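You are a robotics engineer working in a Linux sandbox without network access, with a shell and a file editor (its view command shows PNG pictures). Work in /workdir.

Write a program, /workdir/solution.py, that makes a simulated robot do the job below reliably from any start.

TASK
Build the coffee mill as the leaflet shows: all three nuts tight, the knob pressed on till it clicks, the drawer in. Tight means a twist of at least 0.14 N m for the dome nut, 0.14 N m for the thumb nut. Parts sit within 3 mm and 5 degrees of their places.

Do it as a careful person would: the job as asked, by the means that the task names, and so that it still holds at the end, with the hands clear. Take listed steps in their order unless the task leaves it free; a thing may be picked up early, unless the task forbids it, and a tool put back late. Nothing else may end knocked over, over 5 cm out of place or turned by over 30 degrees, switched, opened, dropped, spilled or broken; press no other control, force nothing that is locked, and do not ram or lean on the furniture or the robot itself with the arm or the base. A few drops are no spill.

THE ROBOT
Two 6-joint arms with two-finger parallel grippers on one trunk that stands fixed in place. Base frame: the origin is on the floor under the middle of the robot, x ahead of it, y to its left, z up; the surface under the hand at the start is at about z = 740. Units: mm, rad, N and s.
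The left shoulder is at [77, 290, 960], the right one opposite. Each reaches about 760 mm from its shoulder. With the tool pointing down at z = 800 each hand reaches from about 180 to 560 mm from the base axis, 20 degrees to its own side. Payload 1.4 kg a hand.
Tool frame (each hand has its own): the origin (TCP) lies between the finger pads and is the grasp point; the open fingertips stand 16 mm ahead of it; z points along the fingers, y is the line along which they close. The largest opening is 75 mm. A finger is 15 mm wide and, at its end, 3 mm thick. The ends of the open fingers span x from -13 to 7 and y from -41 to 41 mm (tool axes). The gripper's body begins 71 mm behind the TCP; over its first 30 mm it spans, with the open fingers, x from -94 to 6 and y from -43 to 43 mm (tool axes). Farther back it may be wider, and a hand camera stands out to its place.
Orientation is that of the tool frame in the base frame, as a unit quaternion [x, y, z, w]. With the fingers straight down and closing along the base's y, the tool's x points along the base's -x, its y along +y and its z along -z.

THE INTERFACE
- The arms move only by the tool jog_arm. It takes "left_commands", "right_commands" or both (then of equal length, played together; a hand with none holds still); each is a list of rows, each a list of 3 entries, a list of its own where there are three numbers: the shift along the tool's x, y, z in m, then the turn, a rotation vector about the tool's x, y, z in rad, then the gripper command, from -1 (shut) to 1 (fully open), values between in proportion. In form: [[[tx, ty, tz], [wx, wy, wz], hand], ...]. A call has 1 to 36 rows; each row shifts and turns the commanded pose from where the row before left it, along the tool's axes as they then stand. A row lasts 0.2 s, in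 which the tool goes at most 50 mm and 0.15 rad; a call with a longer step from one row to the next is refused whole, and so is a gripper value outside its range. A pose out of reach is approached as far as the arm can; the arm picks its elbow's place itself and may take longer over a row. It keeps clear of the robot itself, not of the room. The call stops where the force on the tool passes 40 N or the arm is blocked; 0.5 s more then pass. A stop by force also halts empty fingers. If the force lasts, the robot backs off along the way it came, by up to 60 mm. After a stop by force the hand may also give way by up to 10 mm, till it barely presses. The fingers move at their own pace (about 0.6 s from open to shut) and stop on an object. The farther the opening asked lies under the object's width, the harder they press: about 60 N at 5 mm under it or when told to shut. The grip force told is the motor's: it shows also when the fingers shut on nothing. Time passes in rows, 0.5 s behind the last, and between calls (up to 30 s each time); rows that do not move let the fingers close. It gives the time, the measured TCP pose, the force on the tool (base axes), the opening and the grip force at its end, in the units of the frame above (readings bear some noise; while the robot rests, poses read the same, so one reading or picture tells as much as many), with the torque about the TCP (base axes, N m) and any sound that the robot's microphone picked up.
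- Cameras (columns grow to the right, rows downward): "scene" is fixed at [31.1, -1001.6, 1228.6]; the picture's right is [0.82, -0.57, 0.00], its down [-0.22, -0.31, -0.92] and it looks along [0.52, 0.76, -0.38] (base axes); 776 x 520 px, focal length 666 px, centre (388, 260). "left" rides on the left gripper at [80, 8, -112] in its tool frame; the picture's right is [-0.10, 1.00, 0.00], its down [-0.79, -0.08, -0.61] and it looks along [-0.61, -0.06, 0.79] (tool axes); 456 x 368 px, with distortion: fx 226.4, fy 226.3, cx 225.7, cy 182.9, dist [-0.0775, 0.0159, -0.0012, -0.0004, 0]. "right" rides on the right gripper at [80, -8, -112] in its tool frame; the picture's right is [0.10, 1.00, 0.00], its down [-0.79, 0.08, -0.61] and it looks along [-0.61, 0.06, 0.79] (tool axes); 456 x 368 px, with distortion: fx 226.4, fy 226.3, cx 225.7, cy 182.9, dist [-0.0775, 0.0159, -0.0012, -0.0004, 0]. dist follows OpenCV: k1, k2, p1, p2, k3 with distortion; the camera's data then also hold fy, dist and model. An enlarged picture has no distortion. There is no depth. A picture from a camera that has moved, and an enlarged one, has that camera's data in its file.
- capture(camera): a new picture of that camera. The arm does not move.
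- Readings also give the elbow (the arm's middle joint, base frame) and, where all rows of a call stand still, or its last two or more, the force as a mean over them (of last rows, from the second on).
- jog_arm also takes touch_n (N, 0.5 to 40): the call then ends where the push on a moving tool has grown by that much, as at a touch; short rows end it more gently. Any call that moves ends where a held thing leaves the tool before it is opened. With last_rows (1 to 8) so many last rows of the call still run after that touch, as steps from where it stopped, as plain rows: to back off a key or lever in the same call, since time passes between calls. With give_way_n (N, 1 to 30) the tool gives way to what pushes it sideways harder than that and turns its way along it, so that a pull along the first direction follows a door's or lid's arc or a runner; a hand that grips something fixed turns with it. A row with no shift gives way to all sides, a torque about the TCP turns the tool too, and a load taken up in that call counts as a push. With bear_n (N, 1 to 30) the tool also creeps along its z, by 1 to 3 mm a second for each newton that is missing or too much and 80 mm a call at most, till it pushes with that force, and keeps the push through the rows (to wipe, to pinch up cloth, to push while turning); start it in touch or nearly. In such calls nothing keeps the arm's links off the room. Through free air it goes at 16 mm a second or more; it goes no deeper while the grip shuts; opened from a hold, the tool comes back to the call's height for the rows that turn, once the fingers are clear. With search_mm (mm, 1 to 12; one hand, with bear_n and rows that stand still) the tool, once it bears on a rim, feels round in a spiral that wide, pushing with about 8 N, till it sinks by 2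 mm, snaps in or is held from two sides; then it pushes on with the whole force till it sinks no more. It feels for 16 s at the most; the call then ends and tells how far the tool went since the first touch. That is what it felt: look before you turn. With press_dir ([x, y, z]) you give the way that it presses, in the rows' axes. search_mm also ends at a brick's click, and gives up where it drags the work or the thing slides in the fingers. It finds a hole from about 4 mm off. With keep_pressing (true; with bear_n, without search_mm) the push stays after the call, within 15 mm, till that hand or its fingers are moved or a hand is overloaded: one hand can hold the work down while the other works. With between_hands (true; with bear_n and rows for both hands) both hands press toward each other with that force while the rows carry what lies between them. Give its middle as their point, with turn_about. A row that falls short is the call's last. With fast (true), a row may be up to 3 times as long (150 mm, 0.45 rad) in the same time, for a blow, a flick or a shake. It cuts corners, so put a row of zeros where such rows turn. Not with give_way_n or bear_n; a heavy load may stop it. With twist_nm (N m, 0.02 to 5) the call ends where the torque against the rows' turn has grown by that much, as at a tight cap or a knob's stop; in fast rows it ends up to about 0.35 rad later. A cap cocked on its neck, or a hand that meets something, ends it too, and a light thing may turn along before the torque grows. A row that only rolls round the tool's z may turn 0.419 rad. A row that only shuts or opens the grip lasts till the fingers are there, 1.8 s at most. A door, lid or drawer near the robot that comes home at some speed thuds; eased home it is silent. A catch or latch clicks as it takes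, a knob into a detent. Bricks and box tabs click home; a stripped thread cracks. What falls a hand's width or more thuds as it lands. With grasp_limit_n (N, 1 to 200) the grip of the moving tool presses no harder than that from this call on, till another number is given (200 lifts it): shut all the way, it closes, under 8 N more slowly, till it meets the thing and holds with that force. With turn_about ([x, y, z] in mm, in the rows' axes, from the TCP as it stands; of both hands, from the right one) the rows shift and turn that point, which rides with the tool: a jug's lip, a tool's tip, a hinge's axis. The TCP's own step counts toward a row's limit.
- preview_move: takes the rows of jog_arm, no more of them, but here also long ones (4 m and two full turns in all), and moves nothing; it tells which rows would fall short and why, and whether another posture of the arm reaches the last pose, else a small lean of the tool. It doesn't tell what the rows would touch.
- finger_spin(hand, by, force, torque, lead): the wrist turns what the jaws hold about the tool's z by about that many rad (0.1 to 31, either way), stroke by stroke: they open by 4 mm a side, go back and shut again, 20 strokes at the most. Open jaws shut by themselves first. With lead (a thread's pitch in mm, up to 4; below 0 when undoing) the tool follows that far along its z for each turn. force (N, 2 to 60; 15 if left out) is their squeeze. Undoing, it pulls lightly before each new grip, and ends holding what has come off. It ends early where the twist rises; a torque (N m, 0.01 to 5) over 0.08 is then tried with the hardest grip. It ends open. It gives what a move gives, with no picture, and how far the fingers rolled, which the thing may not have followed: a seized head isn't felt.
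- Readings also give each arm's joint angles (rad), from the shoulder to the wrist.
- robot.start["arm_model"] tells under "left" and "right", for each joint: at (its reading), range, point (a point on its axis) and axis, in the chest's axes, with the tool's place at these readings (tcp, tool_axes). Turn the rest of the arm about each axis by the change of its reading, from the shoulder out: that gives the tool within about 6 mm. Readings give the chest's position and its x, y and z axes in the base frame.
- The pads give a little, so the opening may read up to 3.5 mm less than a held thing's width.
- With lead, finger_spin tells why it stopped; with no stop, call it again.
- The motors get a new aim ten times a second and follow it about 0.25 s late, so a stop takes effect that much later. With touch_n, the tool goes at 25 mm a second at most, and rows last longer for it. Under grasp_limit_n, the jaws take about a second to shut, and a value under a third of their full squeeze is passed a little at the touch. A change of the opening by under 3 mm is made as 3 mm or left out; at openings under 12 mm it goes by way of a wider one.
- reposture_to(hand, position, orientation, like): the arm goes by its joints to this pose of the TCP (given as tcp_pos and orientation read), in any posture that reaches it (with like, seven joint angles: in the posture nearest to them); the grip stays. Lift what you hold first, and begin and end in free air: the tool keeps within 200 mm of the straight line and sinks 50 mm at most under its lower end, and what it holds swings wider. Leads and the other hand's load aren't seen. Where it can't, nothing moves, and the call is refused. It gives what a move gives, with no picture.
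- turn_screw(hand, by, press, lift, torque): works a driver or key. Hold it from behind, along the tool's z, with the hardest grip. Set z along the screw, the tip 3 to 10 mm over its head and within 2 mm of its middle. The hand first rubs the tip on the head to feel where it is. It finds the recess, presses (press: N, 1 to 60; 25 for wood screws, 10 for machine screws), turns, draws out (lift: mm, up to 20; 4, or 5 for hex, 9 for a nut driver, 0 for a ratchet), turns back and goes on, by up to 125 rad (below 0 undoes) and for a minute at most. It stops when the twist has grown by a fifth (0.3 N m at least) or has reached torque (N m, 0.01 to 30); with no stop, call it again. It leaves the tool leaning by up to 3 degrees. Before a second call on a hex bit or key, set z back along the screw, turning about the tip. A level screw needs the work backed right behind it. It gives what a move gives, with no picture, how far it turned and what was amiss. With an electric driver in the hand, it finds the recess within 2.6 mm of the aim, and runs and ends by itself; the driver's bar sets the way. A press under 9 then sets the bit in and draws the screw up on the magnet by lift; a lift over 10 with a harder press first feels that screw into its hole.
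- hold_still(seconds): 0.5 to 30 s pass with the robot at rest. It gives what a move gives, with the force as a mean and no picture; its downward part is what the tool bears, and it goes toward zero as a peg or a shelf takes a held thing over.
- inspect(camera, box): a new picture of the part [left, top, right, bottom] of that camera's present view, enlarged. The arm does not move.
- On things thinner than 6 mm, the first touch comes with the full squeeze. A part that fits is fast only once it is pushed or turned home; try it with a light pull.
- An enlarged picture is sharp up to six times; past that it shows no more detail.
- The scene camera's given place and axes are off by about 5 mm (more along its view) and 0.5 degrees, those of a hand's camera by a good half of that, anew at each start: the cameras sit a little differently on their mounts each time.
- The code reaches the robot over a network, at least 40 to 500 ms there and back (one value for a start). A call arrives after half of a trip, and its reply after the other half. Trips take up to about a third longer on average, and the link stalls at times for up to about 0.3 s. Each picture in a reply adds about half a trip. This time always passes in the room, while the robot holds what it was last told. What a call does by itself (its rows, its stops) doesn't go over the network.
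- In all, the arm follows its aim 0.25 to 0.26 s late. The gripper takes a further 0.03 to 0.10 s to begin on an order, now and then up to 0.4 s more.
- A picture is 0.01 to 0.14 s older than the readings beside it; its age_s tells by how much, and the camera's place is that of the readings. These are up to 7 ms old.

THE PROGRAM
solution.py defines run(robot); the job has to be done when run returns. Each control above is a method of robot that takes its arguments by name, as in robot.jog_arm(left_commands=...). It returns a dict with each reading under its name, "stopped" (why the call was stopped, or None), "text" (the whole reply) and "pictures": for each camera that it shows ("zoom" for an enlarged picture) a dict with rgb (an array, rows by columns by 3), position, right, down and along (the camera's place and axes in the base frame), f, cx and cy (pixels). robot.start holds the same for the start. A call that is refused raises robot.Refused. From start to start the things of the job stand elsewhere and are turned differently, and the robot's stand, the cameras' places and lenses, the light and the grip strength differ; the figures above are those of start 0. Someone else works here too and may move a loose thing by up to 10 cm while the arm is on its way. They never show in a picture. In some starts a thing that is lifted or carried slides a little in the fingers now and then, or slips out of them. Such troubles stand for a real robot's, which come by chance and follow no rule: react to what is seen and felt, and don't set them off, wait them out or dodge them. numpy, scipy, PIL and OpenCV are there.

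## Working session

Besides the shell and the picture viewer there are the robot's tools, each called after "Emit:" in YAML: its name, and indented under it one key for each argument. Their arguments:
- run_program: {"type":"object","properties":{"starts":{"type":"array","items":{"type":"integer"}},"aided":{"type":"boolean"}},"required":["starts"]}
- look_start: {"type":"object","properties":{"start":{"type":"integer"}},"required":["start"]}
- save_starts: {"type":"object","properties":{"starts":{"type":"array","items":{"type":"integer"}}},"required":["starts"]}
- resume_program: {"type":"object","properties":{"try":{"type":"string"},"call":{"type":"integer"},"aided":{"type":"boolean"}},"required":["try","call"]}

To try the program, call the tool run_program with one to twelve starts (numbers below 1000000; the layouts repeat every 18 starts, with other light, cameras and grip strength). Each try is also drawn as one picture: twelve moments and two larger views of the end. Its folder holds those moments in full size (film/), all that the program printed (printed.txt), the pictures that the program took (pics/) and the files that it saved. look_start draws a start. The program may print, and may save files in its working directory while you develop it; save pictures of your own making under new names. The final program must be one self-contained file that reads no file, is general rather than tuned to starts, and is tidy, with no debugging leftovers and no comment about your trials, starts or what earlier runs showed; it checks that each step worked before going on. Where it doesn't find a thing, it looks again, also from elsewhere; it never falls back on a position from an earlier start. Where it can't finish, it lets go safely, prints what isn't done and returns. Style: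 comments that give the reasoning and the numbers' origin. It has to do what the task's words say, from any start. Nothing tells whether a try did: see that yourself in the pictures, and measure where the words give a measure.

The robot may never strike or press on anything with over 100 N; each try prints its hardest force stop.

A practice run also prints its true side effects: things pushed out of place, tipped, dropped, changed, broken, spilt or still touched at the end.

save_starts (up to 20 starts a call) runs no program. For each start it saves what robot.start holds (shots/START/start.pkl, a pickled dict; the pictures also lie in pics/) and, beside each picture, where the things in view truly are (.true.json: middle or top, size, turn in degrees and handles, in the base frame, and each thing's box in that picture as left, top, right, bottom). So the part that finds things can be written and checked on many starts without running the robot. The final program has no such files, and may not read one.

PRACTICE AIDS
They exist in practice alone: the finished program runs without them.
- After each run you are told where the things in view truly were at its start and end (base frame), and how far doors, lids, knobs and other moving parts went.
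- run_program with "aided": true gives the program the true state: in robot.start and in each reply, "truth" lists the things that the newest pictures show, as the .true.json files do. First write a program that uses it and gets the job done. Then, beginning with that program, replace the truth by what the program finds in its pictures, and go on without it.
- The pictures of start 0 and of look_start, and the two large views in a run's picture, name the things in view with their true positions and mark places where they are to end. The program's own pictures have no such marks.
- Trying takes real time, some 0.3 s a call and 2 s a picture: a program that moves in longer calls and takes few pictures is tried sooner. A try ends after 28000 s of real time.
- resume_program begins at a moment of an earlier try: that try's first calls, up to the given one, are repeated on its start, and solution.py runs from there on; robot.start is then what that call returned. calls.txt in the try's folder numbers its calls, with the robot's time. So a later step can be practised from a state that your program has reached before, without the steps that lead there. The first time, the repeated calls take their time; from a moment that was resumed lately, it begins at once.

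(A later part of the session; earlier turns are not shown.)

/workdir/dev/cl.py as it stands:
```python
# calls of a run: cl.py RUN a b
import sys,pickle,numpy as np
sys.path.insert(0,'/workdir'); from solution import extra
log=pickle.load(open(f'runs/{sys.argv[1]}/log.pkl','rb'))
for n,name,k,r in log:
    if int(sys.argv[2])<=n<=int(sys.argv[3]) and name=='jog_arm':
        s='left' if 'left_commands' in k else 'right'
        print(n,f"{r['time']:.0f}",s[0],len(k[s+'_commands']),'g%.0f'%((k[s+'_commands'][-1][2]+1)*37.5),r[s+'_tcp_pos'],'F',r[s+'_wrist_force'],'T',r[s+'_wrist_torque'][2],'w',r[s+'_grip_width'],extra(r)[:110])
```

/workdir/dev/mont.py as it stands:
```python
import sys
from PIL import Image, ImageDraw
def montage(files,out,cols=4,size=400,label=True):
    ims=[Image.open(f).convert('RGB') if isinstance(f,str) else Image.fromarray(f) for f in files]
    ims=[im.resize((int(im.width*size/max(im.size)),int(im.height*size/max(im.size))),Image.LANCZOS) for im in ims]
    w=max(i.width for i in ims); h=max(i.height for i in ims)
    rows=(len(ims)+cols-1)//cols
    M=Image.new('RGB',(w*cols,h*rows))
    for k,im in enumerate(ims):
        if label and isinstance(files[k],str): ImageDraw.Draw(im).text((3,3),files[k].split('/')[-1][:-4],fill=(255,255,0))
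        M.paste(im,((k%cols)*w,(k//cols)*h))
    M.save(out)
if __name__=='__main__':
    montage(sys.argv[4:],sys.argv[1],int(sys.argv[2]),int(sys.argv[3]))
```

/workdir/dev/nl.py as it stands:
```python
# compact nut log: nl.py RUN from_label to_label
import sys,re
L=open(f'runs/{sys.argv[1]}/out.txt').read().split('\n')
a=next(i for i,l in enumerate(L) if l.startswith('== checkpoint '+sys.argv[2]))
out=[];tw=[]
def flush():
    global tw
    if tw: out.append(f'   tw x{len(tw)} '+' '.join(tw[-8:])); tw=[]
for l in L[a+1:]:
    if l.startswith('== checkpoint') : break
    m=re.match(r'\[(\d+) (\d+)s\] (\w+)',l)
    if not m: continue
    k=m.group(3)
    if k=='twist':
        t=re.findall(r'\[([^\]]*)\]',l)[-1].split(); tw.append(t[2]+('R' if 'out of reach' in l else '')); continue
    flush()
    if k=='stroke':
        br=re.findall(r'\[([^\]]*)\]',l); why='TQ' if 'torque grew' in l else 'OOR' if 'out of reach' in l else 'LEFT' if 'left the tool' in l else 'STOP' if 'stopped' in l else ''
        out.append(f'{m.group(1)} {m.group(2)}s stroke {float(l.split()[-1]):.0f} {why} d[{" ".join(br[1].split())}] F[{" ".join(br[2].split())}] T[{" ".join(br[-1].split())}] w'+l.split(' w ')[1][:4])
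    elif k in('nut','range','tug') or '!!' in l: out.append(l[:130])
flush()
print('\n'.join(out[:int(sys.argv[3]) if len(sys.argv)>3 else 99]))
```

View /workdir/v/a.png

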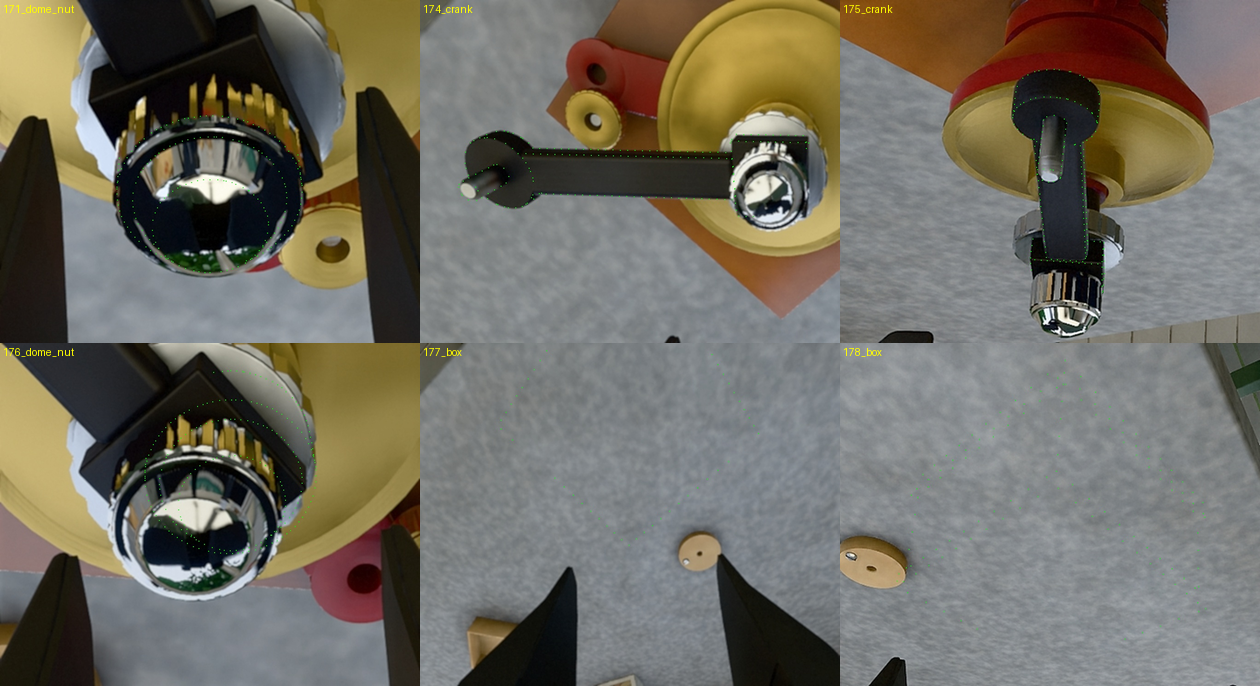

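```bash
cd /workdir && sed -n '/checkpoint dome nut/,$p' runs/046_start60/out.txt | grep -v located | cut -c1-230 | head -42; python dev/nl.py 046_start60 crank | tail -12 | cut -c1-200;  sed -n '/checkpoint crank/,/checkpoint dome/p' runs/046_start60/out.txt | tail -7 | cut -c1-200
```

```text
== checkpoint dome nut: call 1257 t=2069.5 cpu=139
[1263 2078s] refit box 0.63 [ 0.19 -0.52  0.    0.    0.   -0.2 ] at [ 367.15  125.79  740.   -163.45    0.  ] snap 148
[1267 2078s] refit crank 0.19 [ 28.88 -13.44   2.92   2.91 -11.92   1.07] at [ 369.11  125.73  914.85 -162.48   12.27] snap 150
[1267 2078s] plan knob 10 5 direct (np.float64(2.04), 'left', 5, array([408.34, -60.21, 748.99, -33.76,  76.  ]), '->', array([258.67, 115.22, 919.93, -13.63,   0.  ])) cpu 140
[1271 2092s] refit knob 0.73 [-0.07 -0.4   0.   -0.    0.   -0.61] at [408.27 -60.61 748.99 -34.36  76.  ] snap 152
[1275 2099s] shut left [-0.37 -0.34  0.24 -0.1   0.1   0.03] F [ 0.1 -0.4 -0.6] w 28.2 
[1277 2102s] lifted left [-0.93  0.96 -4.87  0.55  0.47 -0.04] F [ 0.6  0.  -1.1] w 28.2 
[1284 2120s] refit box 0.56 [-0.07  0.17  0.    0.    0.    0.14] at [ 367.08  125.96  740.   -163.31    0.  ] snap 153
[1288 2120s] refit crank 0.2 [ 29.44 -13.32   1.82   1.92  -5.47  -0.54] at [ 369.56  125.96  913.75 -164.05    5.8 ] snap 155
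[1292 2120s] refit knob 0.85 [ 0.4  -0.24 -0.4   0.12 -0.83 -0.06] at [258.79 116.39 956.14 -13.93   1.12] snap 157
[1300 2134s] before left [ 0.37 -0.53  2.25 -0.18  0.68  0.12] F [ 0.6  0.4 -0.3] w 28.2 
[1319 2156s] inside left [ 0.57 -0.4  -0.18  0.16  0.62  0.12] F [0.5 0.1 2.6] w 28.2 
[1322 2159s] pressed left [-0.71 -0.96  7.37 -1.09  0.08  0.01] F [-0.7  1.1  7.5] w 28.2 
[1330 2166s] refit knob 0.09 [-1.73 -1.4   1.87  0.27 -1.07  0.08] at [256.27 112.12 929.7  -13.33   1.35] snap 159
[1330 2166s] left [-0.24 -1.7   7.9   0.09  1.22] [108.06 -19.41 187.83 149.91   1.22]
[1330 2166s] !! TROUBLE the knob does not sit right @ set_knob>leave | 
[1369 2242s] stock crank off 43
[1376 2268s] refit box 0.63 [ 0.13 -0.12  0.    0.    0.   -0.  ] at [ 367.08  125.9   740.   -163.38    0.  ] snap 161
[1380 2268s] refit crank 0.18 [ 28.3  -13.1    3.72   3.57 -11.53   1.45] at [ 368.45  126.15  915.65 -162.11   12.07] snap 163
[1380 2268s] plan knob 11 5 direct (np.float64(1.02), 'left', 7, array([257.99, 113.6 , 927.83, -13.47,   1.22]), '->', array([258.62, 115.2 , 919.93, -13.57,   0.  ])) cpu 159
[1384 2283s] refit knob 0.4 [-1.03 -0.78  0.   -0.    0.    4.29] at [258.95 118.94 927.83 -14.61   1.22] snap 165
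[1388 2290s] shut left [-0.66 -0.22 -0.18  0.24  0.95 -0.08] F [0.7 0.3 0.2] w 0.0 
[1390 2294s] plan knob 11 5 direct (np.float64(1.04), 'left', 7, array([258.95, 118.94, 927.83, -14.61,   1.22]), '->', array([258.62, 115.2 , 919.93, -13.57,   0.  ])) cpu 160
[1393 2296s] refit knob 0.31 [ 0.35 -0.3   0.   -0.    0.    3.83] at [259.26 122.73 927.83 -16.21   1.22] snap 166
[1400 2307s] shut left [-0.18  0.06 -0.77  0.43  0.19 -0.15] F [-0.2 -0.4 -1.1] w 0.0 
[1402 2311s] plan knob 11 5 direct (np.float64(1.02), 'left', 7, array([259.26, 122.73, 927.83, 103.79,   1.22]), '->', array([258.62, 115.2 , 919.93, -13.57,   0.  ])) cpu 160
[1406 2321s] refit knob 0.32 [-0.29 -0.32  0.    0.   -0.   -7.57] at [265.14 124.45 927.83 101.66   1.22] snap 167
[1413 2332s] shut left [ 0.06 -0.32 -0.71  0.16 -0.03  0.  ] F [-0.1  0.3  0.1] w 0.0 
[1415 2336s] plan knob 11 5 direct (np.float64(1.04), 'left', 7, array([265.14, 124.45, 927.83,  -3.35,   1.22]), '->', array([258.62, 115.2 , 919.93, -13.57,   0.  ])) cpu 161
[1419 2347s] refit knob 0.26 [ 0.05 -0.92  0.   -0.    0.    4.57] at [259.11 125.56 927.83   6.65   1.22] snap 168
[1425 2357s] shut left [-0.12 -0.15  0.82 -0.   -0.64  0.05] F [ 0.1  1.  -0.7] w 0.0 
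[1427 2360s] plan knob 11 5 direct (np.float64(1.05), 'left', 7, array([259.05, 126.48, 927.83, -12.91,   1.22]), '->', array([258.62, 115.2 , 919.93, -13.57,   0.  ])) cpu 162
[1430 2363s] refit knob 0.35 [-0.77 -0.55  0.    0.   -0.   -2.28] at [258.25 125.94 927.83 -20.62   1.22] snap 169
[1433 2369s] shut left [ 0.64 -0.31 -1.07  0.05  0.33  0.29] F [ 0.3  0.8 -0.9] w 0.0 
[1435 2373s] plan knob 11 5 direct (np.float64(1.0), 'left', 7, array([258.25, 125.94, 927.83,  -5.63,   1.22]), '->', array([258.62, 115.2 , 919.93, -13.57,   0.  ])) cpu 163
[1438 2376s] refit knob 0.32 [-0.08  0.01  0.    0.   -0.   -0.24] at [256.13 125.95 927.83  -5.87   1.22] snap 170
[1442 2383s] shut left [-0.47  0.08 -0.09 -0.03 -0.42 -0.17] F [-0.1  0.  -0.3] w 0.0 
[1444 2387s] !! TROUBLE the knob could not be picked up @ set_knob>bring>fetch | 
[1486 2461s] stock crank off 43 knob off 188
[1493 2486s] refit box 0.64 [ 0.45  0.1   0.    0.    0.   -0.07] at [ 367.17  126.03  740.   -163.4     0.  ] snap 171
[1497 2486s] refit crank 0.19 [ 28.79 -12.84   4.15   4.75 -12.27   1.28] at [ 369.03  126.54  916.07 -162.4    13.16] snap 173
[1497 2486s] plan knob 11 5 direct (np.float64(1.02), 'left', 7, array([258.08, 113.74, 927.83, -13.48,   1.22]), '->', array([258.71, 115.35, 919.93, -13.58,   0.  ])) cpu 177
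1208 1966s stroke 119  d[-0.28 -2.03 0.51 -0.43 -0.18 0.] F[1.4 -2.5 2.] T[0.02 0. 0.03] w19.4
[1212 1970s] nut [ 1.18  1.61  0.36 62.78  0.  ]
1214 1977s stroke 119  d[-0.33 -1.02 -0.01 -0.29 0.1 -0.] F[0.9 -1.7 1.6] T[-0.03 -0.08 0.06] w19.4
1218 1987s stroke 119  d[-0.42 -2.1 -0.07 -0.43 0.19 -0.] F[1.4 -2.8 1.8] T[0.05 -0.04 0.07] w18.5
1222 1998s stroke 119  d[-0.75 -2.81 0.98 -0.46 -0.11 -0.] F[1.8 -2.5 1.2] T[0.02 0.01 0.04] w19.6
1227 2009s stroke 119  d[0.57 -2.67 -0.22 -0.79 -0.34 0.] F[1.2 -2.7 1.9] T[0.03 -0.01 0.06] w18.9
[1231 2013s] nut [ 1.47  1.83 -1.93 62.78  0.  ]
1233 2020s stroke 119  d[-0.53 -3.05 2.02 -0.25 -0.03 -0.] F[0.1 -3.1 2.1] T[0.02 -0.14 0.06] w18.5
1238 2032s stroke 119  d[-0.44 -3. 2.7 -0.59 -0.32 0.] F[1.4 -1.5 1.9] T[0.01 0.05 0.06] w19.6
1242 2039s stroke 8 TQ d[3.97 1.66 -0.27 0.67 0.59 0.] F[3.2 0.5 2.8] T[-0.03 0.03 0.09] w22.0
   tw x1 0.51
[1256 2067s] nut [ 0.74  2.35 -1.7  12.25  0.  ]
[1243 2040s] twist left [ 3.32  0.43 -0.5   0.69  0.58  6.54] F [3.2 0.  4.4] w 21.3  [0.1  0.08 0.51]
[1250 2057s] back left [ 0.65  0.11  0.04  0.05 -0.58  3.58] F [-0.3 -0.1  0.9] w 36.3 
[1252 2064s] swung left [0. 0. 0. 0. 0. 0.] F [ 5.3  3.6 -0.4] w 21.3  [-53.94   0.18]
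[1255 2067s] located [True]
[1256 2067s] refit dome nut 0.47 [-0.61  0.67  0.91  0.    0.    0.  ] at [368.94 128.76 917.6    0.08   0.  ] snap 147
[1256 2067s] nut [ 0.74  2.35 -1.7  12.25  0.  ]
== checkpoint dome nut: call 1257 t=2069.5 cpu=139
```

```bash
cd /workdir && python dev/mont.py v/a.png 3 420 runs/046_start60/snaps/{146,147,150,151,157,158}*.jpg; python dev/cl.py 046_start60 1238 1256; python dev/nl.py 046_start60 crank | head -16 | cut -c1-120
```

```text
1238 2032 l 12 g0 [371.1, 126.7, 936.6] F [1.4, -1.5, 1.9] T 0.06 w 19.6 
1239 2033 l 2 g36 [370.6, 127.5, 935.9] F [-0.6, -0.2, -1.5] T 0.0 w 35.4 
1240 2036 l 14 g36 [366.5, 130.0, 934.5] F [0.2, -0.7, -0.8] T -0.04 w 35.4 
1241 2038 l 3 g0 [369.2, 131.7, 934.1] F [-0.4, 0.5, 0.0] T 0.26 w 22.2 
1242 2039 l 12 g0 [370.8, 131.0, 934.4] F [3.2, 0.5, 2.8] T 0.09 w 22.0 stopped in row 4 (left hand): the torque grew by the amount asked; the commanded pose is now the measured one
1243 2040 l 2 g0 [370.1, 129.7, 934.1] F [3.2, 0.0, 4.4] T 0.51 w 21.3 
1244 2041 r 1 g0 [312.1, 53.0, 937.4] F [-1.2, 5.3, -2.0] T -0.06 w 4.8 
1245 2042 r 1 g0 [312.0, 53.0, 937.4] F [-0.9, 5.3, -0.6] T -0.06 w 4.8 
1246 2044 r 3 g32 [317.6, 49.2, 937.0] F [-0.3, 1.1, 0.7] T 0.04 w 31.9 
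1247 2046 r 8 g32 [303.7, 3.8, 950.4] F [0.0, -0.2, -0.5] T -0.05 w 31.9 
1248 2053 r 29 g32 [146.6, -558.0, 1005.7] F [-0.3, 0.8, -0.2] T -0.01 w 31.9 
1249 2055 l 3 g36 [370.5, 129.5, 932.2] F [1.5, -1.0, 1.1] T -0.04 w 36.3 
1250 2057 l 8 g36 [369.2, 130.7, 934.8] F [-0.3, -0.1, 0.9] T 0.01 w 36.3 
1251 2059 l 3 g0 [376.6, 129.2, 934.0] F [-0.2, 0.3, -0.5] T 0.03 w 21.3 
1252 2064 l 24 g0 [372.2, 115.3, 932.9] F [5.3, 3.6, -0.4] T -0.07 w 21.3 
1253 2065 l 3 g36 [370.9, 113.3, 932.7] F [-0.2, 0.6, 0.0] T 0.01 w 36.3 
1254 2067 l 6 g36 [369.9, 113.6, 965.1] F [-1.1, 0.2, -0.8] T 0.0 w 36.3 
1169 1877s stroke 116  d[-0.6 -1.42 0.28 -0.3 -0.13 0.] F[1.6 -2.1 4.9] T[0.02 0.04 0.07] w19.6
[1172 1880s] tug left [ 1.84  0.53  0.2   0.22  0.71 -0.45] F [-3.3  0.2 -2.8] w 19.6 
[1172 1880s] range [ 50.61 -69.39]
[1176 1887s] nut [ 0.91  1.29  3.37 62.78  0.  ]
1178 1894s stroke 119  d[-0.97 -0.14 -0.42 -0.41 -0.23 0.] F[1.9 -1.6 1.] T[0.04 0.04 0.04] w19.1
1182 1904s stroke 119  d[-0.6 -2.08 0.41 -0.39 -0.28 0.] F[1.8 -3.2 1.4] T[0.08 0.06 0.03] w18.3
1186 1914s stroke 119  d[-0.5 -1.93 -0.65 0.04 -0.14 0.] F[1.5 -2.2 0.5] T[-0.02 -0.01 0.04] w19.6
1190 1924s stroke 119  d[-0.49 -0.28 0.23 -0.18 -0.01 -0.] F[1. -2.5 1.9] T[0.06 0.01 0.09] w19.1
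[1194 1929s] nut [ 1.1   1.59  1.48 62.78  0.  ]
1196 1935s stroke 119  d[-0.42 -2.41 1. -0.34 -0.15 0.] F[1.9 -1.6 2.3] T[0. 0.01 0.05] w18.5
1200 1945s stroke 119  d[-0.14 -1.76 -0.78 -0.38 0.06 -0.] F[0.2 -3. 0.4] T[0. -0.11 0.04] w19.6
1204 1955s stroke 119  d[-0.27 -2.12 0.79 -0.58 -0.2 -0.] F[1.4 -3.9 2.6] T[0.07 -0.02 0.03] w18.5
1208 1966s stroke 119  d[-0.28 -2.03 0.51 -0.43 -0.18 0.] F[1.4 -2.5 2.] T[0.02 0. 0.03] w19.4
[1212 1970s] nut [ 1.18  1.61  0.36 62.78  0.  ]
1214 1977s stroke 119  d[-0.33 -1.02 -0.01 -0.29 0.1 -0.] F[0.9 -1.7 1.6] T[-0.03 -0.08 0.06] w19.4
1218 1987s stroke 119  d[-0.42 -2.1 -0.07 -0.43 0.19 -0.] F[1.4 -2.8 1.8] T[0.05 -0.04 0.07] w18.5
```

View /workdir/v/a.png

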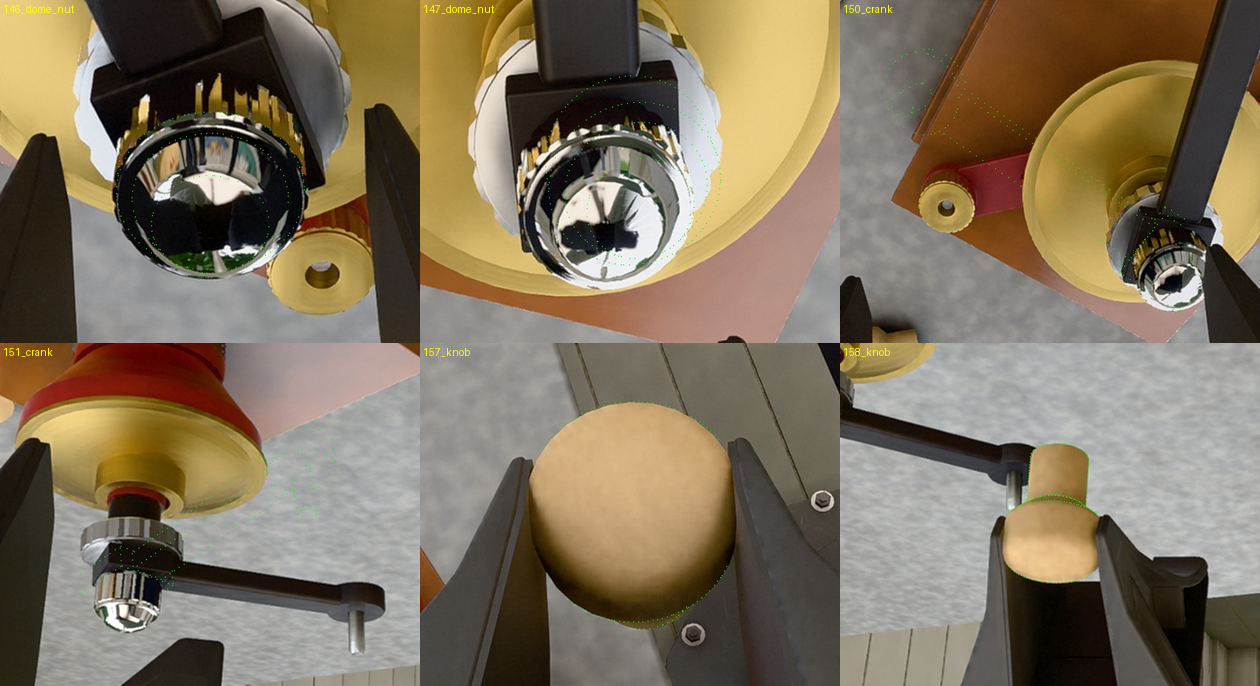

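```bash
cd /workdir && for s in 57 68 54 59 60; do echo "## $s"; sed -n '/checkpoint ring burr/,/checkpoint hopper/p' runs/046_start$s/out.txt | grep -v -e located -e 'plan' -e lifted -e 'down ' | cut -c1-170 | sed 's/  */ /g' | head -32; done
```

```text
## 57
== checkpoint ring burr: call 273 t=458.0 cpu=71
[277 469s] refit hopper 0.64 [ 0.14 0.13 0. 0. 0. -0.13] at [ 568.53 310.18 740. -140.08 0. ] snap 29
[280 475s] shut left [-0.18 -0.65 0.53 0.03 0. -0.11] F [-1.2 -0.4 0.8] w 18.7 
[291 497s] refit box 0.56 [ 0.22 0.07 0. 0. 0. -0.06] at [ 392.72 133.83 740. -158.56 0. ] snap 30
[295 497s] refit hopper 0.45 [ 0.86 -0.21 -0.31 -0.12 -0.33 -0.3 ] at [ 393.96 134.93 936.26 -113.8 0.5 ] snap 32
[295 497s] refit spindle 0.55 [ 0. 0. 0. 0.07 0.05 -0. ] at [393.11 133.19 791.41 -8.48 0.2 ] snap 34
[299 505s] before left [ 0.42 -0.48 2.81 -0.14 0.68 0.24] F [ 0.8 0. -2.9] w 18.4 
[314 523s] inside left [ 0.47 -0.13 0.36 0.27 0.87 0.17] F [-0.3 1. -3.1] w 18.4 
[317 526s] before left [ 0.64 -0.2 2.11 0.18 0.26 0.02] F [ 0.2 0.1 -1.9] w 18.4 
[326 536s] stuck left [ 0.93 -0.72 3.28 0.15 0.19 -0.04] F [-0.9 0.1 -1.1] w 18.4 
[334 552s] stuck left [ 0.83 -0.65 2.91 0.03 -0.09 0.15] F [-1.3 0.4 -1. ] w 18.4 
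[347 572s] stuck left [ 1.3 -0.5 3.38 0.1 0.07 -0.05] F [-0.8 0. -0.7] w 18.4 
[360 593s] stuck left [ 1.17 -1.66 3.19 0.24 0.34 -0.12] F [-0.1 0.6 0.6] w 18.4 
[360 593s] !! TROUBLE the hopper does not go in @ set_hopper>enter | 
[372 624s] refit hopper 0.5 [-0.21 0.22 0. 0. 0. 1.09] at [388.57 538.94 740. -83.54 0. ] snap 36
[413 698s] stock dome nut MISSING
[416 719s] refit hopper 0.65 [ 0.29 -0.23 0. 0. 0. 0.17] at [388.61 538.96 740. -83.5 0. ] snap 37
[425 733s] shut left [-0.16 -0.8 -0.41 0.26 0.41 -0.07] F [-0.5 -1.7 -0.1] w 19.4 
[434 752s] refit box 0.57 [ 0.36 0.23 0. 0. 0. -0.04] at [ 392.65 133.97 740. -158.49 0. ] snap 38
[438 752s] refit hopper 0.49 [ 0.79 -0.14 0.41 0.03 -0.06 0.02] at [ 395.28 133.79 934.83 -113.1 0.53] snap 40
[438 752s] refit spindle 0.78 [ 0. 0. 0. 0.01 0.07 -0. ] at [393.04 133.33 791.41 -8.41 0.25] snap 42
[445 764s] before left [-0.13 -0.24 2.32 0.38 0.41 -0.24] F [ 2.3 -1.5 -2.6] w 19.4 
[459 780s] inside left [ 0.36 -0.27 -0.8 0.23 0.56 -0.15] F [-1. 0.6 -2.8] w 19.4 
[467 789s] before left [0.11 0.03 2.71 0.07 0.21 0.02] F [-0.3 0.4 -2.4] w 19.4 
[474 797s] inside left [ 0.17 -0.02 0.05 0.09 0.3 0.02] F [ 0.6 0.9 -3. ] w 19.4 
[478 802s] pressed left [-0.45 0.38 -0.43 0.06 0.24 0.05] F [ 1.6 -0.5 1.8] w 19.4 
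[482 802s] refit hopper 0.55 [-0.01 -0.04 -0.17 -0.13 0.09 -0.22] at [ 392.41 134.3 828.17 -113.69 0.22] snap 44
[482 802s] seat [-0.21 -0.36 0.17 -0.2 0.22]
[490 810s] refit hopper 0.61 [-0.57 -0.24 -0.28 -0.12 0.19 0.07] at [ 392.17 133.89 828.24 -113.63 0.4 ] snap 46
[490 810s] left [ 0.26 -0.41 0.24 -0.14 0.4 ] [ 0.48 -0.11 88.24 44.86 0.4 ]
== checkpoint hopper: call 491 t=812.9 cpu=100
## 68
== checkpoint ring burr: call 303 t=599.5 cpu=91
[307 611s] refit hopper 0.61 [ 1.04 -0.19 0. 0. 0. -3.01] at [767.54 332.26 740. -42.15 0. ] snap 32
[310 617s] shut left [ 0.1 -0.17 0.73 -0.01 -0.13 0.06] F [0.7 0.3 1.6] w 18.3 
[322 641s] refit box 0.7 [ 0.12 -0.46 0. 0. 0. -0.14] at [ 420.73 130.42 740. -159.75 0. ] snap 33
[326 641s] refit hopper 0.42 [-0.25 0.43 -0.17 0.31 0.64 -0.29] at [ 420.26 135.06 933.99 -114.75 1.03] snap 35
[326 641s] refit spindle 0.66 [ 0. 0. 0. -0.16 -0.06 -0. ] at [421.21 129.44 791.54 6.34 0.24] snap 37
[330 650s] before left [-0.15 -0.34 2.76 -0.09 0.2 -0.07] F [ 0.8 1. -2.6] w 18.3 
[346 670s] inside left [ 0.63 0.37 0.4 0.11 -0.07 0.04] F [ 0.6 0.5 -1.9] w 18.3 
[354 680s] before left [ 0.16 -0.32 2.85 0.08 -0.16 -0.24] F [-1. -0.1 -2.5] w 18.3 
[366 695s] stuck left [ 1.04 -0.48 4.68 -0.1 0.09 -0.22] F [-1.4 0.4 -0.4] w 18.3 
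[374 710s] stuck left [ 0.78 -0.82 4.69 -0.25 0.09 -0.18] F [-0.9 0.5 -1.1] w 18.3 
[382 726s] stuck left [ 0.26 -1.43 4.66 -0.63 -0.19 -0.26] F [-1.7 -0.2 -0.1] w 18.3 
[390 742s] stuck left [-2.14 -1.9 3.69 -0.75 0.81 -0.15] F [-1.5 -0.9 -1.9] w 18.3 
[390 742s] !! TROUBLE the hopper does not go in @ set_hopper>enter | 
[402 776s] refit hopper 0.66 [0.32 0.54 0. 0. 0. 0.65] at [540.97 450.96 740. 3.09 0. ] snap 39
[443 853s] stock
[446 873s] refit hopper 0.03 [-0.44 -0.06 0. 0. 0. -0.61] at [549.05 445.67 740. 10.26 0. ] snap 40
[446 873s] !! TROUBLE the hopper is not where it should be @ set_hopper>over_spindle>bring>fetch>pick>take>find_again | 
[488 950s] stock
[491 978s] refit hopper 0.71 [0.05 0.13 0. 0. 0. 0.08] at [536.44 365.2 740. 1.12 0. ] snap 41
[499 991s] shut left [-0.14 0.56 -0.77 0.06 0.04 0.08] F [-0.3 0.4 0.2] w 19.1 
[509 1015s] refit box 0.63 [0.2 0.03 0. 0. 0. 0.08] at [ 420.73 130.78 740. -159.58 0. ] snap 42
[513 1015s] refit hopper 0.55 [-1.16 0.3 0.28 -0.15 0.2 -0.09] at [ 417.26 132.81 937.65 -114.53 0.36] snap 44
[513 1015s] refit spindle 0.74 [ 0. 0. 0. 0.17 -0.39 -0. ] at [421.21 129.8 791.54 6.51 0.39] snap 46
[517 1025s] before left [ 0.53 0.03 1.97 -0.28 0.18 -0.09] F [-0.4 0.6 -2.3] w 19.1 
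[522 1031s] inside left [-0.1 0. 0.28 0.44 1.2 -0.09] F [-0.5 -0.7 -2.9] w 19.1 
[525 1035s] before left [-0.04 -0.2 2.66 0.13 0.12 0.04] F [-0.2 -0.4 -2. ] w 19.1 
[530 1041s] inside left [ 0.2 -0.15 -0.45 0.1 0.1 -0.01] F [ 0.5 0.2 -2.1] w 19.1 
[534 1046s] pressed left [-0.65 0.26 0.2 0.19 0.28 0.02] F [ 0.2 -0.2 5.3] w 19.1 
[538 1046s] refit hopper 0.59 [-0.05 -0.06 -0.1 -0.17 0.06 -0.18] at [ 420.08 130.86 828.58 -114.77 0.2 ] snap 48
[538 1046s] seat [ 0.2 -0.62 0.58 -0.19 0.2 ]
[546 1054s] refit hopper 0.66 [-0.44 -0.19 -0.02 -0.03 0.16 0.14] at [ 419.88 130.77 828.65 -114.64 0.36] snap 50
## 54
== checkpoint ring burr: call 295 t=476.2 cpu=65
[299 486s] refit hopper 0.46 [ 0.3 -0.43 0. 0. 0. 0.21] at [ 736.03 235.84 740. -107. 0. ] snap 33
[305 494s] shut left [ 0.05 0.29 1.06 0.12 -0.22 0.29] F [ 1.1 -0.1 -0.5] w 19.5 
[313 510s] refit box 0.59 [ 0. -0.3 0. 0. 0. 0.01] at [ 396.59 125.59 740. -164.85 0. ] snap 34
[317 510s] refit hopper 0.49 [ 1.11 -0.13 0.48 -0.33 -0.37 -0.27] at [ 398.08 126.31 940.69 -119.46 1.37] snap 36
[317 510s] refit spindle 0.63 [ 0. 0. 0. -0.12 -0.14 0. ] at [396.09 124.02 791.12 -15.08 0.42] snap 38
[327 523s] before left [-0.09 -0.06 1.99 0.18 0.21 0.13] F [ 0.3 -0.3 -1.6] w 19.5 
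[339 535s] inside left [ 0.73 0.08 -0.46 0.67 1. 0.05] F [-0.8 0. -1.4] w 19.5 
[344 541s] before left [ 0.12 -0.57 2.53 0.22 -0.08 0.13] F [ 0.6 -0.3 -3.2] w 19.5 
[349 546s] inside left [ 0.36 -0.73 0.07 0.36 0.25 0.02] F [ 0.3 -0.6 -1.6] w 19.5 
[353 550s] pressed left [-0.24 -1.22 -0.94 -0.03 0.22 -0.04] F [0.3 0.7 4.9] w 19.5 
[357 550s] refit hopper 0.33 [ 1.23 1.37 -0.25 -0.13 0.39 -0.57] at [ 397.33 125.71 826.78 -120.47 0.63] snap 40
[357 550s] seat [-0.47 0.59 -1.22 -0.61 0.63]
[365 557s] refit hopper 0.68 [-1.56 -0.39 0.64 0.11 -0.07 0.76] at [ 396.6 125.14 828.22 -119.68 0.37] snap 42
[365 557s] left [0.39 0.23 0.22 0.18 0.37] [ 0.11 0.44 88.22 45.18 0.37]
== checkpoint hopper: call 366 t=559.1 cpu=69
## 59
== checkpoint ring burr: call 587 t=963.8 cpu=137
[590 968s] refit hopper 0.68 [ 0.05 -0.21 0. 0. 0. 0.12] at [ 544.36 241.79 740. -163.69 0. ] snap 57
[595 976s] shut left [ 0.66 -0.24 1.26 -0.01 -0.18 0.05] F [ 3.6 -0.6 1.4] w 19.3 
[604 995s] refit box 0.63 [0.33 0.24 0. 0. 0. 0.12] at [ 376.95 129.34 740. -164.14 0. ] snap 58
[608 995s] refit hopper 0.45 [-1.14 0.65 -3.1 0.33 0.83 -1.6 ] at [ 376.84 128.78 930.79 -121.28 0.78] snap 60
[608 995s] refit spindle 0.82 [ 0. 0. 0. 0.11 0.15 -0. ] at [377.61 128.55 791.49 -14.18 0.21] snap 62
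[618 1009s] before left [ 0.13 0.27 2.58 0.01 -0.01 0.07] F [-0.1 -0.1 -2.6] w 18.9 
[633 1024s] inside left [ 0.13 0.13 -1.7 0.43 0.68 0.08] F [ 0.5 0. -2.8] w 18.9 
[640 1032s] before left [0.38 0.06 2.9 0.22 0.05 0.02] F [ 0.8 -0.6 -2.4] w 18.9 
[651 1043s] stuck left [ 0.82 -0.61 5.73 0.15 0.1 -0.04] F [-0.3 -0.2 -1.9] w 18.9 
[670 1069s] stuck left [ 0.66 0.12 4.19 0.09 -0.05 0.02] F [-1.1 -0.3 -1.7] w 18.9 
[680 1086s] inside left [-0.02 -0.01 -0.03 0.35 -0.04 -0.14] F [ 1. -0.1 -2.6] w 18.6 
[684 1090s] pressed left [-0.04 -0.47 1.43 -0.22 -0.13 0.18] F [-0.4 0.2 2.4] w 18.6 
[688 1090s] refit hopper 0.5 [-0.67 0.84 -1. 0.74 0.46 -0.61] at [ 377.39 128.99 829.5 -119.72 0.62] snap 64
[688 1090s] seat [ 0.09 0.55 1.5 -0.58 0.62]
[696 1097s] refit hopper 0.59 [-0.5 -0.18 -1.22 -0.95 0.18 -0. ] at [ 377.19 128.86 828.61 -119.73 0.36] snap 66
[696 1097s] left [ 0.31 0.45 0.61 -0.59 0.36] [-0.1 0.53 88.61 44.41 0.36]
== checkpoint hopper: call 697 t=1099.5 cpu=141
## 60
== checkpoint ring burr: call 278 t=465.7 cpu=67
[282 476s] refit hopper 0.74 [ 0.27 -0.35 0. 0. 0. 0.13] at [ 442.16 495.8 740. -121.53 0. ] snap 30
[285 482s] shut left [ 0.06 -0.07 0.78 -0.19 -0.21 0.08] F [1.5 0.7 0. ] w 19.4 
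[294 501s] refit box 0.65 [-0.05 0.52 0. 0. 0. 0.03] at [ 366.86 125.7 740. -162.59 0. ] snap 31
[298 501s] refit hopper 0.62 [-0.52 0.28 0.21 -0.04 0.08 0.14] at [ 366.26 127.5 939.97 -117.49 0.15] snap 33
[298 501s] refit spindle 0.76 [0. 0. 0. 0.01 0.17 0. ] at [367.01 124.45 791.29 -13.07 0.24] snap 35
[308 517s] before left [-2.01 1.17 2.38 0.31 0.69 0.4 ] F [-0.9 0.1 -2.1] w 19.4 
[322 532s] inside left [ 0.19 -0.13 -2.22 0.94 1.36 0.13] F [-0.4 -0.7 -2.2] w 19.4 
[330 542s] before left [ 0.44 -0.21 2.28 -0.05 -0.05 -0.07] F [ 0.3 0. -1.8] w 19.4 
[336 548s] inside left [ 0.12 0. -0.78 0.19 0.55 0.02] F [ 0.1 -0.4 -2.4] w 19.4 
[340 553s] pressed left [ 0.66 -0.62 0.63 0.32 0.43 0.01] F [ 0.6 -0.1 6.5] w 19.4 
[344 553s] refit hopper 0.62 [ 0.12 -0.14 -0.24 -0.07 -0.06 -0.02] at [ 367.61 125.12 828.56 -117.57 0.37] snap 37
[344 553s] seat [0.17 0.93 0.56 0.02 0.37]
[352 561s] refit hopper 0.68 [-0.04 0.3 0.05 -0.16 -0.17 0.3 ] at [ 367.63 124.94 828.28 -117.33 0.15] snap 39
[352 561s] left [0.31 1.03 0.28 0.26 0.15] [-0.51 0.95 88.28 45.26 0.15]
== checkpoint hopper: call 353 t=564.0 cpu=71
```

```bash
cd /workdir && echo "## 69"; sed -n '/checkpoint box/,$p' runs/046_start69/out.txt | grep -v -e located -e lifted -e 'down ' | cut -c1-190 | sed 's/  */ /g' | head -64
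```

```text
## 69
== checkpoint box: call 237 t=453.9 cpu=76
[237 454s] plan spindle 4 2 relay (np.float64(2.17), 'left', 6, array([332.83, 476.86, 755.48, 119.82, 95. ]), '->', array([386.5 , 628.02, 755.48, 30. , 95. ])) cpu 77
[240 459s] refit spindle 0.46 [1.4 0.52 0. 0. 0. 0.39] at [332.88 476.02 755.48 120.21 95. ] snap 16
[243 465s] shut left [ 0.68 -0.54 0.11 0.07 -0.04 -0.24] F [-1.3 -0.7 -0.8] w 9.0 
[254 486s] refit spindle 0.31 [ 0.57 -0.91 0. -0. -0. -0.82] at [388.34 627.67 755.48 30.34 95. ] snap 17
[254 486s] plan spindle 8 2 direct (np.float64(1.08), 'left', 3, array([388.34, 627.67, 755.48, 30.34, 95. ]), '->', array([389.5 , 114.86, 790.5 , -15.27, 0. ])) cpu 78
[257 495s] refit spindle 0.61 [ 0.4 -1.14 0. 0. 0. 0.53] at [388.56 627.2 755.48 29.71 95. ] snap 18
[263 504s] shut left [-0.32 0.2 -0.24 0.2 0.13 -0.15] F [-1.1 0.6 1.5] w 9.0 
[272 525s] refit box 0.68 [0.08 0.21 0. 0. 0. 0.01] at [ 389.58 115.07 740. -165.26 0. ] snap 19
[276 525s] refit spindle 0.5 [-1.04 -2.72 -3. -1.71 0.58 -0.02] at [387.76 116.24 836.79 -15.45 1.05] snap 21
[286 538s] before left [ 0.97 -0.56 2.52 0.1 0.49 0.06] F [ 0.2 0.3 -0.8] w 9.0 
[294 547s] stuck left [ 1.64 -0.75 1.2 0.07 0.91 0.03] F [-0.8 0.5 0.1] w 9.0 
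[302 557s] stuck left [ 1.03 -0.79 1.08 -0. 0.38 0.15] F [-1.1 0.5 1.5] w 9.0 
[310 568s] stuck left [ 0.96 -0.98 1.13 -0. 0.52 0.19] F [-1.5 1.4 0.5] w 9.0 
[310 568s] !! TROUBLE the spindle does not go in @ set_spindle>enter | 
[323 599s] refit spindle 0.67 [-2.1 0.33 0. -0. 0. 1.02] at [450.51 604.1 755.48 -60.03 95. ] snap 23
[364 669s] stock
[364 669s] plan spindle 4 2 direct (np.float64(0.81), 'left', 3, array([450.53, 604.48, 755.48, -60.03, 95. ]), '->', array([389.43, 115.3 , 790.5 , -15.16, 0. ])) cpu 104
[367 693s] refit spindle 0.59 [ 0.19 -0.06 0. -0. -0. -0.03] at [450.71 604.42 755.48 -60.05 95. ] snap 24
[371 700s] shut left [-0.06 0.81 -0.51 0.09 -0.11 0.03] F [-0.9 -0.2 0. ] w 9.0 
[380 720s] refit box 0.71 [ 0.13 -0.07 0. 0. 0. -0.09] at [ 389.56 115.24 740. -165.25 0. ] snap 25
[384 720s] refit spindle 0.66 [-0.62 -1.4 -2.2 -0.61 0.34 -0.02] at [387.64 117.4 837.79 -15.2 0.6 ] snap 27
[394 734s] before left [ 0.37 -0.59 3.04 0.05 0.31 -0.02] F [-1.1 0.3 -0.5] w 9.0 
[409 750s] stuck left [ 0.92 -0.99 0.76 0.11 0.52 -0.13] F [-0.8 -0.6 -1.9] w 9.0 
[412 755s] inside left [ 0.69 -0.05 -0.78 0.12 0.25 0.01] F [ 1.8 -0.3 -1.2] w 9.0 
[415 758s] pressed left [ 0.56 0.18 0.15 0.13 0.06 -0.13] F [-0.1 -0.7 2.6] w 9.0 
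[419 758s] refit spindle 0.64 [-0.12 0.3 -0.14 0.12 0. -0.1 ] at [390.17 115.93 791.57 -15.4 0.18] snap 29
[419 758s] seat [ 0.4 0.83 1.07 -0.15 0.18]
[427 765s] refit spindle 0.62 [-0.14 0.18 -0.93 0.15 -0.04 -0.32] at [390.05 115.85 791.37 -15.69 0.23] snap 31
[427 765s] left [ 0.32 0.72 0.87 -0.44 0.23] [ -0.64 -0.46 51.37 149.56 0.23]
== checkpoint spindle: call 428 t=767.3 cpu=107
[428 767s] plan ring burr 6 4 direct (np.float64(1.96), 'left', 0, array([569.65, 245.03, 740. , 104.67, 0. ]), '->', array([ 389.56, 115.24, 807.2 , -135.25, 0. ])) cpu 108
[432 776s] refit ring burr 0.82 [ 0.16 -0.13 0. 0. 0. 0.87] at [569.82 244.9 740. 105.53 0. ] snap 33
[438 785s] shut left [ 0.39 -0.06 1.1 -0.09 -0.1 -0.04] F [1.8 0. 1.1] w 38.1 
[440 788s] !! TROUBLE the ring burr has slipped out of the fingers @ set_burr>over_spindle>bring>fetch>pick>slide>carry | stopped in row 6 (left hand): the held thing left the tool; the comm
[485 864s] stock
[485 864s] plan ring burr 6 4 direct (np.float64(1.96), 'left', 0, array([580.47, 249.66, 740. , 104.97, 0. ]), '->', array([ 389.49, 115.21, 807.2 , -135.19, 0. ])) cpu 125
[488 882s] refit ring burr 0.8 [ 0.11 -0.3 0. 0. 0. 0.31] at [580.58 249.36 740. 105.27 0. ] snap 34
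[499 897s] shut left [-0.43 -0.36 -1.6 -0.18 0.03 -0.02] F [0.6 0.4 0.5] w 44.8 
[501 900s] plan ring burr 6 4 direct (np.float64(1.97), 'left', 0, array([580.58, 249.36, 740. , 105.27, 0. ]), '->', array([ 389.49, 115.21, 807.2 , -135.19, 0. ])) cpu 126
[504 902s] refit ring burr 0.82 [0.97 0.28 0. 0. 0. 0.44] at [575.43 247.59 740. 105.71 0. ] snap 35
[512 914s] shut left [-0.53 0.15 0.13 -0.43 0.24 0.11] F [ 0.8 -0.1 0.5] w 37.2 
[519 942s] refit box 0.82 [-0.29 -0.09 0. 0. 0. -0.08] at [ 389.2 115.12 740. -165.27 0. ] snap 36
[521 942s] refit ring burr 0.8 [ 1.55 1.15 -2.43 1.22 -1.39 -0.02] at [ 388.94 120.09 929.97 -134.87 1.99] snap 37
[521 942s] refit spindle 0.0 [0. 0. 0. 0. 0. 0.] at [389.7 115.73 791.37 -15.71 0.23] snap 38
[529 954s] before left [-0.22 -0.42 2.53 0.09 0.26 0.13] F [ 0.1 1. -2.7] w 37.2 
[534 959s] inside left [ 0.45 -0.45 0.12 0.49 0.71 0.18] F [ 0.3 -0.1 -2. ] w 37.2 
[537 962s] pressed left [-1.39 0.65 0.27 -0.1 0.25 0.02] F [-0.6 -0.3 3.2] w 37.2 
[539 962s] refit ring burr 0.83 [ 0. -0.07 -0.02 -0.12 -0.12 0.06] at [ 388.96 116.24 808.21 -135.18 0.06] snap 39
[539 962s] seat [-0.62 -0.96 1.01 0.09 0.06]
[545 970s] refit ring burr 0.89 [-0.97 0.04 -0.57 -0.34 0.33 -0.19] at [ 388.84 116.33 808.22 -135.32 0.36] snap 40
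[545 970s] left [-0.6 -1.11 1.02 -0.05 0.36] [ 0.04 -1.26 68.22 29.95 0.36]
== checkpoint ring burr: call 546 t=971.5 cpu=128
[546 972s] plan hopper 4 26 direct (np.float64(4.22), 'left', 34, array([ 726.58, 350.48, 740. , -162.29, 0. ]), '->', array([ 389.2 , 115.12, 828. , -120.27, 0. ])) cpu 129
[549 977s] refit hopper 0.56 [ 0.47 -0.52 0. 0. 0. 0.37] at [ 727.05 349.96 740. -167.48 0. ] snap 41
[553 984s] shut left [ 0.01 -0.14 0.38 0.09 0.23 0.2 ] F [ 1.9 -0.8 0.2] w 19.3 
[562 1004s] refit box 0.67 [ 0.3 -0.01 0. 0. 0. 0.09] at [ 389.5 115.11 740. -165.18 0. ] snap 42
[566 1004s] refit hopper 0.34 [-1.97 -0.79 0.54 0.22 0.9 0.22] at [ 388.56 113.44 935.3 -120.05 0.7 ] snap 44
[566 1004s] refit spindle 0.57 [ 0. 0. 0. 0.08 0.16 -0. ] at [390. 115.72 791.37 -15.62 0.37] snap 46
[571 1012s] before left [ 0.11 -0.33 2.39 0.92 -0.1 0.17] F [-0.6 -1.3 -1.1] w 19.0 
[583 1025s] inside left [-1.59 1.41 -0.21 1.03 0.52 -0.01] F [-0.2 -0.1 -1.8] w 19.0 
[589 1032s] before left [ 0.38 -0.21 2.63 0.01 -0.17 0.1 ] F [ 0.5 -0.3 -2.2] w 19.0 
[603 1046s] stuck left [ 1.4 -1. 4.69 0.17 -0.17 0.01] F [-0.4 1.1 -1.6] w 19.0 
[611 1061s] stuck left [-0.13 1.73 1.19 0.52 -0.11 0.48] F [-1.6 0.7 -1. ] w 18.5 
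```

```bash
cd /workdir && echo "## 62"; cat runs/046_start62/out.txt | grep -v -e located -e lifted -e 'down ' | cut -c1-190 | sed 's/  */ /g' | sed -n '/^\[11/,$p' | sed -n '1,12p;30,75p'
```

```text
## 62
[119 245s] shut left [-0.11 0.47 -1.71 -0.17 0.23 0.1 ] F [ 0.1 -0.8 0. ] w 37.5 
[122 252s] !! TROUBLE the ring burr has slipped out of the fingers @ set_box>move_aside>put_down>go>travel>carry | stopped in row 11 (left hand): the held thing left the tool; the commanded 
[170 370s] stock ring burr MISSING
[170 370s] site [ 366.12 130.22 740. -164. 0. ] ['thumb nut']
[170 370s] plan thumb nut 8 0 relay (np.float64(1.36), 'left', 0, array([425.88, 8.2 , 740. , 60.91, 0. ]), '->', array([390., 330., 740., 0., 0.])) cpu 82
[173 378s] refit thumb nut 0.83 [ 0.14 -0.18 0. 0. 0. -0.3 ] at [426.02 8.03 740. 60.6 0. ] snap 8
[179 389s] shut left [-0.13 0.09 -0.41 -0.16 0.12 0.15] F [ 2. -0.7 0.3] w 19.6 
[189 409s] refit thumb nut 0.55 [0.19 0.23 0. 0. 0. 0.05] at [387.74 330.98 740. -0.09 0. ] snap 9
[193 420s] refit box 0.79 [0.33 0.01 0. 0. 0. 0.09] at [ 525.03 -104.26 740. -93.62 0. ] snap 10
[197 428s] shut right [-0.36 -0.36 0.09 -0.01 0.36 -0.1 ] F [-1.9 -0.6 1. ] w 52.2 
[201 445s] hauled right [ 5.56 -2.65 1.08 -0.36 -0.49 0. ] F [ 0.1 -2.2 -5.2] w 52.2 None
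[208 454s] refit box 0.59 [0.14 1.78 0. 0. 0. 0.15] at [ 372.62 128.11 740. -163.86 0. ] snap 11
== checkpoint spindle: call 277 t=577.4 cpu=92
[277 577s] !! TROUBLE the ring burr was not found @ set_burr>over_spindle>part | 
[321 664s] stock
[321 664s] plan ring burr 12 4 direct (np.float64(1.83), 'left', 0, array([308.95, -81.53, 740. , 29.96, 0. ]), '->', array([372.27, 128.3 , 807.2 , 76.15, 0. ])) cpu 110
[324 685s] refit ring burr 0.48 [-0.08 1.41 0. 0. 0. -1.05] at [312.95 -80.12 740. 28.91 0. ] snap 23
[329 694s] shut left [-0.04 0.49 1.06 -0.41 0.12 0.35] F [-0.3 0.5 0.2] w 37.5 
[337 710s] refit box 0.71 [0.19 0.06 0. 0. 0. 0.01] at [ 372.45 128.36 740. -163.84 0. ] snap 24
[341 710s] refit ring burr 0.46 [-0.95 -2.32 0.8 -1.08 0.58 0.07] at [370.57 127.95 935.18 76.17 1.48] snap 26
[341 710s] refit spindle 0.67 [ 0. 0. 0. -0.14 0.2 0. ] at [372.29 128. 791.18 -14.18 0.35] snap 28
[348 725s] before left [ 0.12 -0.32 2.63 -0.2 0.69 0.32] F [ 0.7 0.3 -1.6] w 37.5 
[354 732s] inside left [0.47 0.1 0.04 0.11 0.49 0.13] F [ 0.3 0.1 -1.4] w 37.5 
[357 736s] pressed left [-0.18 -1.59 11.3 -0.96 0.36 0.26] F [ 0.7 1.4 10.5] w 37.5 
[361 736s] refit ring burr 0.47 [ 0.21 0.17 -0.37 0.64 -0.47 -0.02] at [372.5 126.22 819.24 76.5 0.82] snap 30
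[361 736s] seat [-2.07 -0.56 12.04 0.34 0.82]
[361 736s] !! TROUBLE the ring burr does not reach its seat @ set_burr>set_home | 
[365 747s] !! TROUBLE the ring burr does not come off the mill @ start_afresh>let_go>lay_down>lift_off | 
[383 781s] refit ring burr 0.36 [1.03 0.8 0. 0. 0. 0.35] at [508.5 235.43 740. 90.02 0. ] snap 32
[426 861s] stock spindle off 31
[426 861s] plan ring burr 6 4 direct (np.float64(1.82), 'left', 0, array([503.64, 239.52, 740. , 75.5 , 0. ]), '->', array([ 372.25, 128.52, 807.2 , -133.8 , 0. ])) cpu 131
[430 886s] refit ring burr 0.33 [ 0.02 1.87 0. 0. 0. -0.03] at [505.71 237.32 740. 75.48 0. ] snap 33
[434 895s] shut left [ 0. 0.07 -0.37 -0.21 -0.11 0.06] F [-2.4 0. 0. ] w 38.6 
[442 923s] refit box 0.7 [-0.23 -0.65 0. 0. 0. -0.06] at [ 372.02 127.87 740. -163.86 0. ] snap 34
[444 923s] refit ring burr 0.57 [ 0.16 0.37 2.54 0.62 -0.01 -0.03] at [ 371.05 131.16 938.05 -133.34 0.95] snap 35
[444 923s] refit spindle 0.0 [0. 0. 0. 0. 0. 0.] at [371.85 127.51 791.18 -14.2 0.35] snap 36
[456 945s] before left [ 6.46 -6.71 6.17 -1.6 -1.79 -0.26] F [ 0.6 -1.2 -1.2] w 38.6 
[466 958s] stuck left [ 5.45 -5.84 13.53 -1.29 -1.41 -0.2 ] F [ 0.8 -1.4 -0.9] w 38.6 
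[484 986s] stuck left [ 6.08 -6.69 10.43 -1.37 -1.49 -0.28] F [ 1.2 -2.4 -0.4] w 38.6 
[492 999s] stuck left [ 5.01 -6.89 10.86 -1.41 -1.37 -0.68] F [ 0.2 -0.3 -0.9] w 38.6 
[492 999s] !! TROUBLE the ring burr does not go in @ set_burr>enter | 
[504 1037s] refit ring burr 0.46 [1.42 0.31 0. 0. 0. 1.23] at [510.51 239.55 740. 91.14 0. ] snap 37
[542 1112s] stock spindle off 33
[542 1112s] plan ring burr 6 4 direct (np.float64(1.82), 'left', 0, array([507.13, 237.81, 740. , 74.49, 0. ]), '->', array([372.18, 128.27, 807.2 , 76.25, 0. ])) cpu 151
[545 1129s] refit ring burr 0.51 [-0.9 0.34 0. 0. 0. 2.25] at [510.31 240.19 740. 76.74 0. ] snap 38
[548 1136s] shut left [ 0.25 -0.3 0.04 0.05 -0.18 -0.05] F [1.5 0.2 1.6] w 37.7 
[557 1152s] refit box 0.67 [ 0.14 0.23 0. 0. 0. -0.07] at [ 372.32 128.5 740. -163.82 0. ] snap 39
[561 1152s] refit ring burr 0.44 [-0.45 -0.97 0.28 -0.88 0.56 0.01] at [372.57 130.44 934.5 76.46 1.22] snap 41
[561 1152s] refit spindle 0.3 [0. 0. 0. 0.92 0.95 0. ] at [372.16 128.13 791.18 -14.16 1.57] snap 43
[573 1177s] before left [ 1.18 -4.9 7.36 -1.22 -0.41 -0.19] F [ 0.6 -0.8 0.4] w 37.7 
[578 1183s] stuck left [ 1.31 -3.37 13.96 -0.63 -0.45 -0.16] F [-0.3 -0.9 -2.5] w 37.7 
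[586 1195s] stuck left [ 1.96 -3.27 13.95 -0.51 -0.21 -0.09] F [ 1.4 -1.2 -0.6] w 37.7 
[594 1207s] stuck left [ 1.52 -2.16 14.79 -0.24 -0.48 -0.03] F [-1.1 -0.2 -1. ] w 37.7 
[594 1207s] !! TROUBLE the ring burr does not go in @ set_burr>enter | 
!! GAVE UP ring burr
[605 1232s] refit ring burr 0.47 [ 0.03 -0.28 0. 0. 0. 0.26] at [510.11 238.47 740. 90.31 0. ] snap 45
== end 1239.2
```

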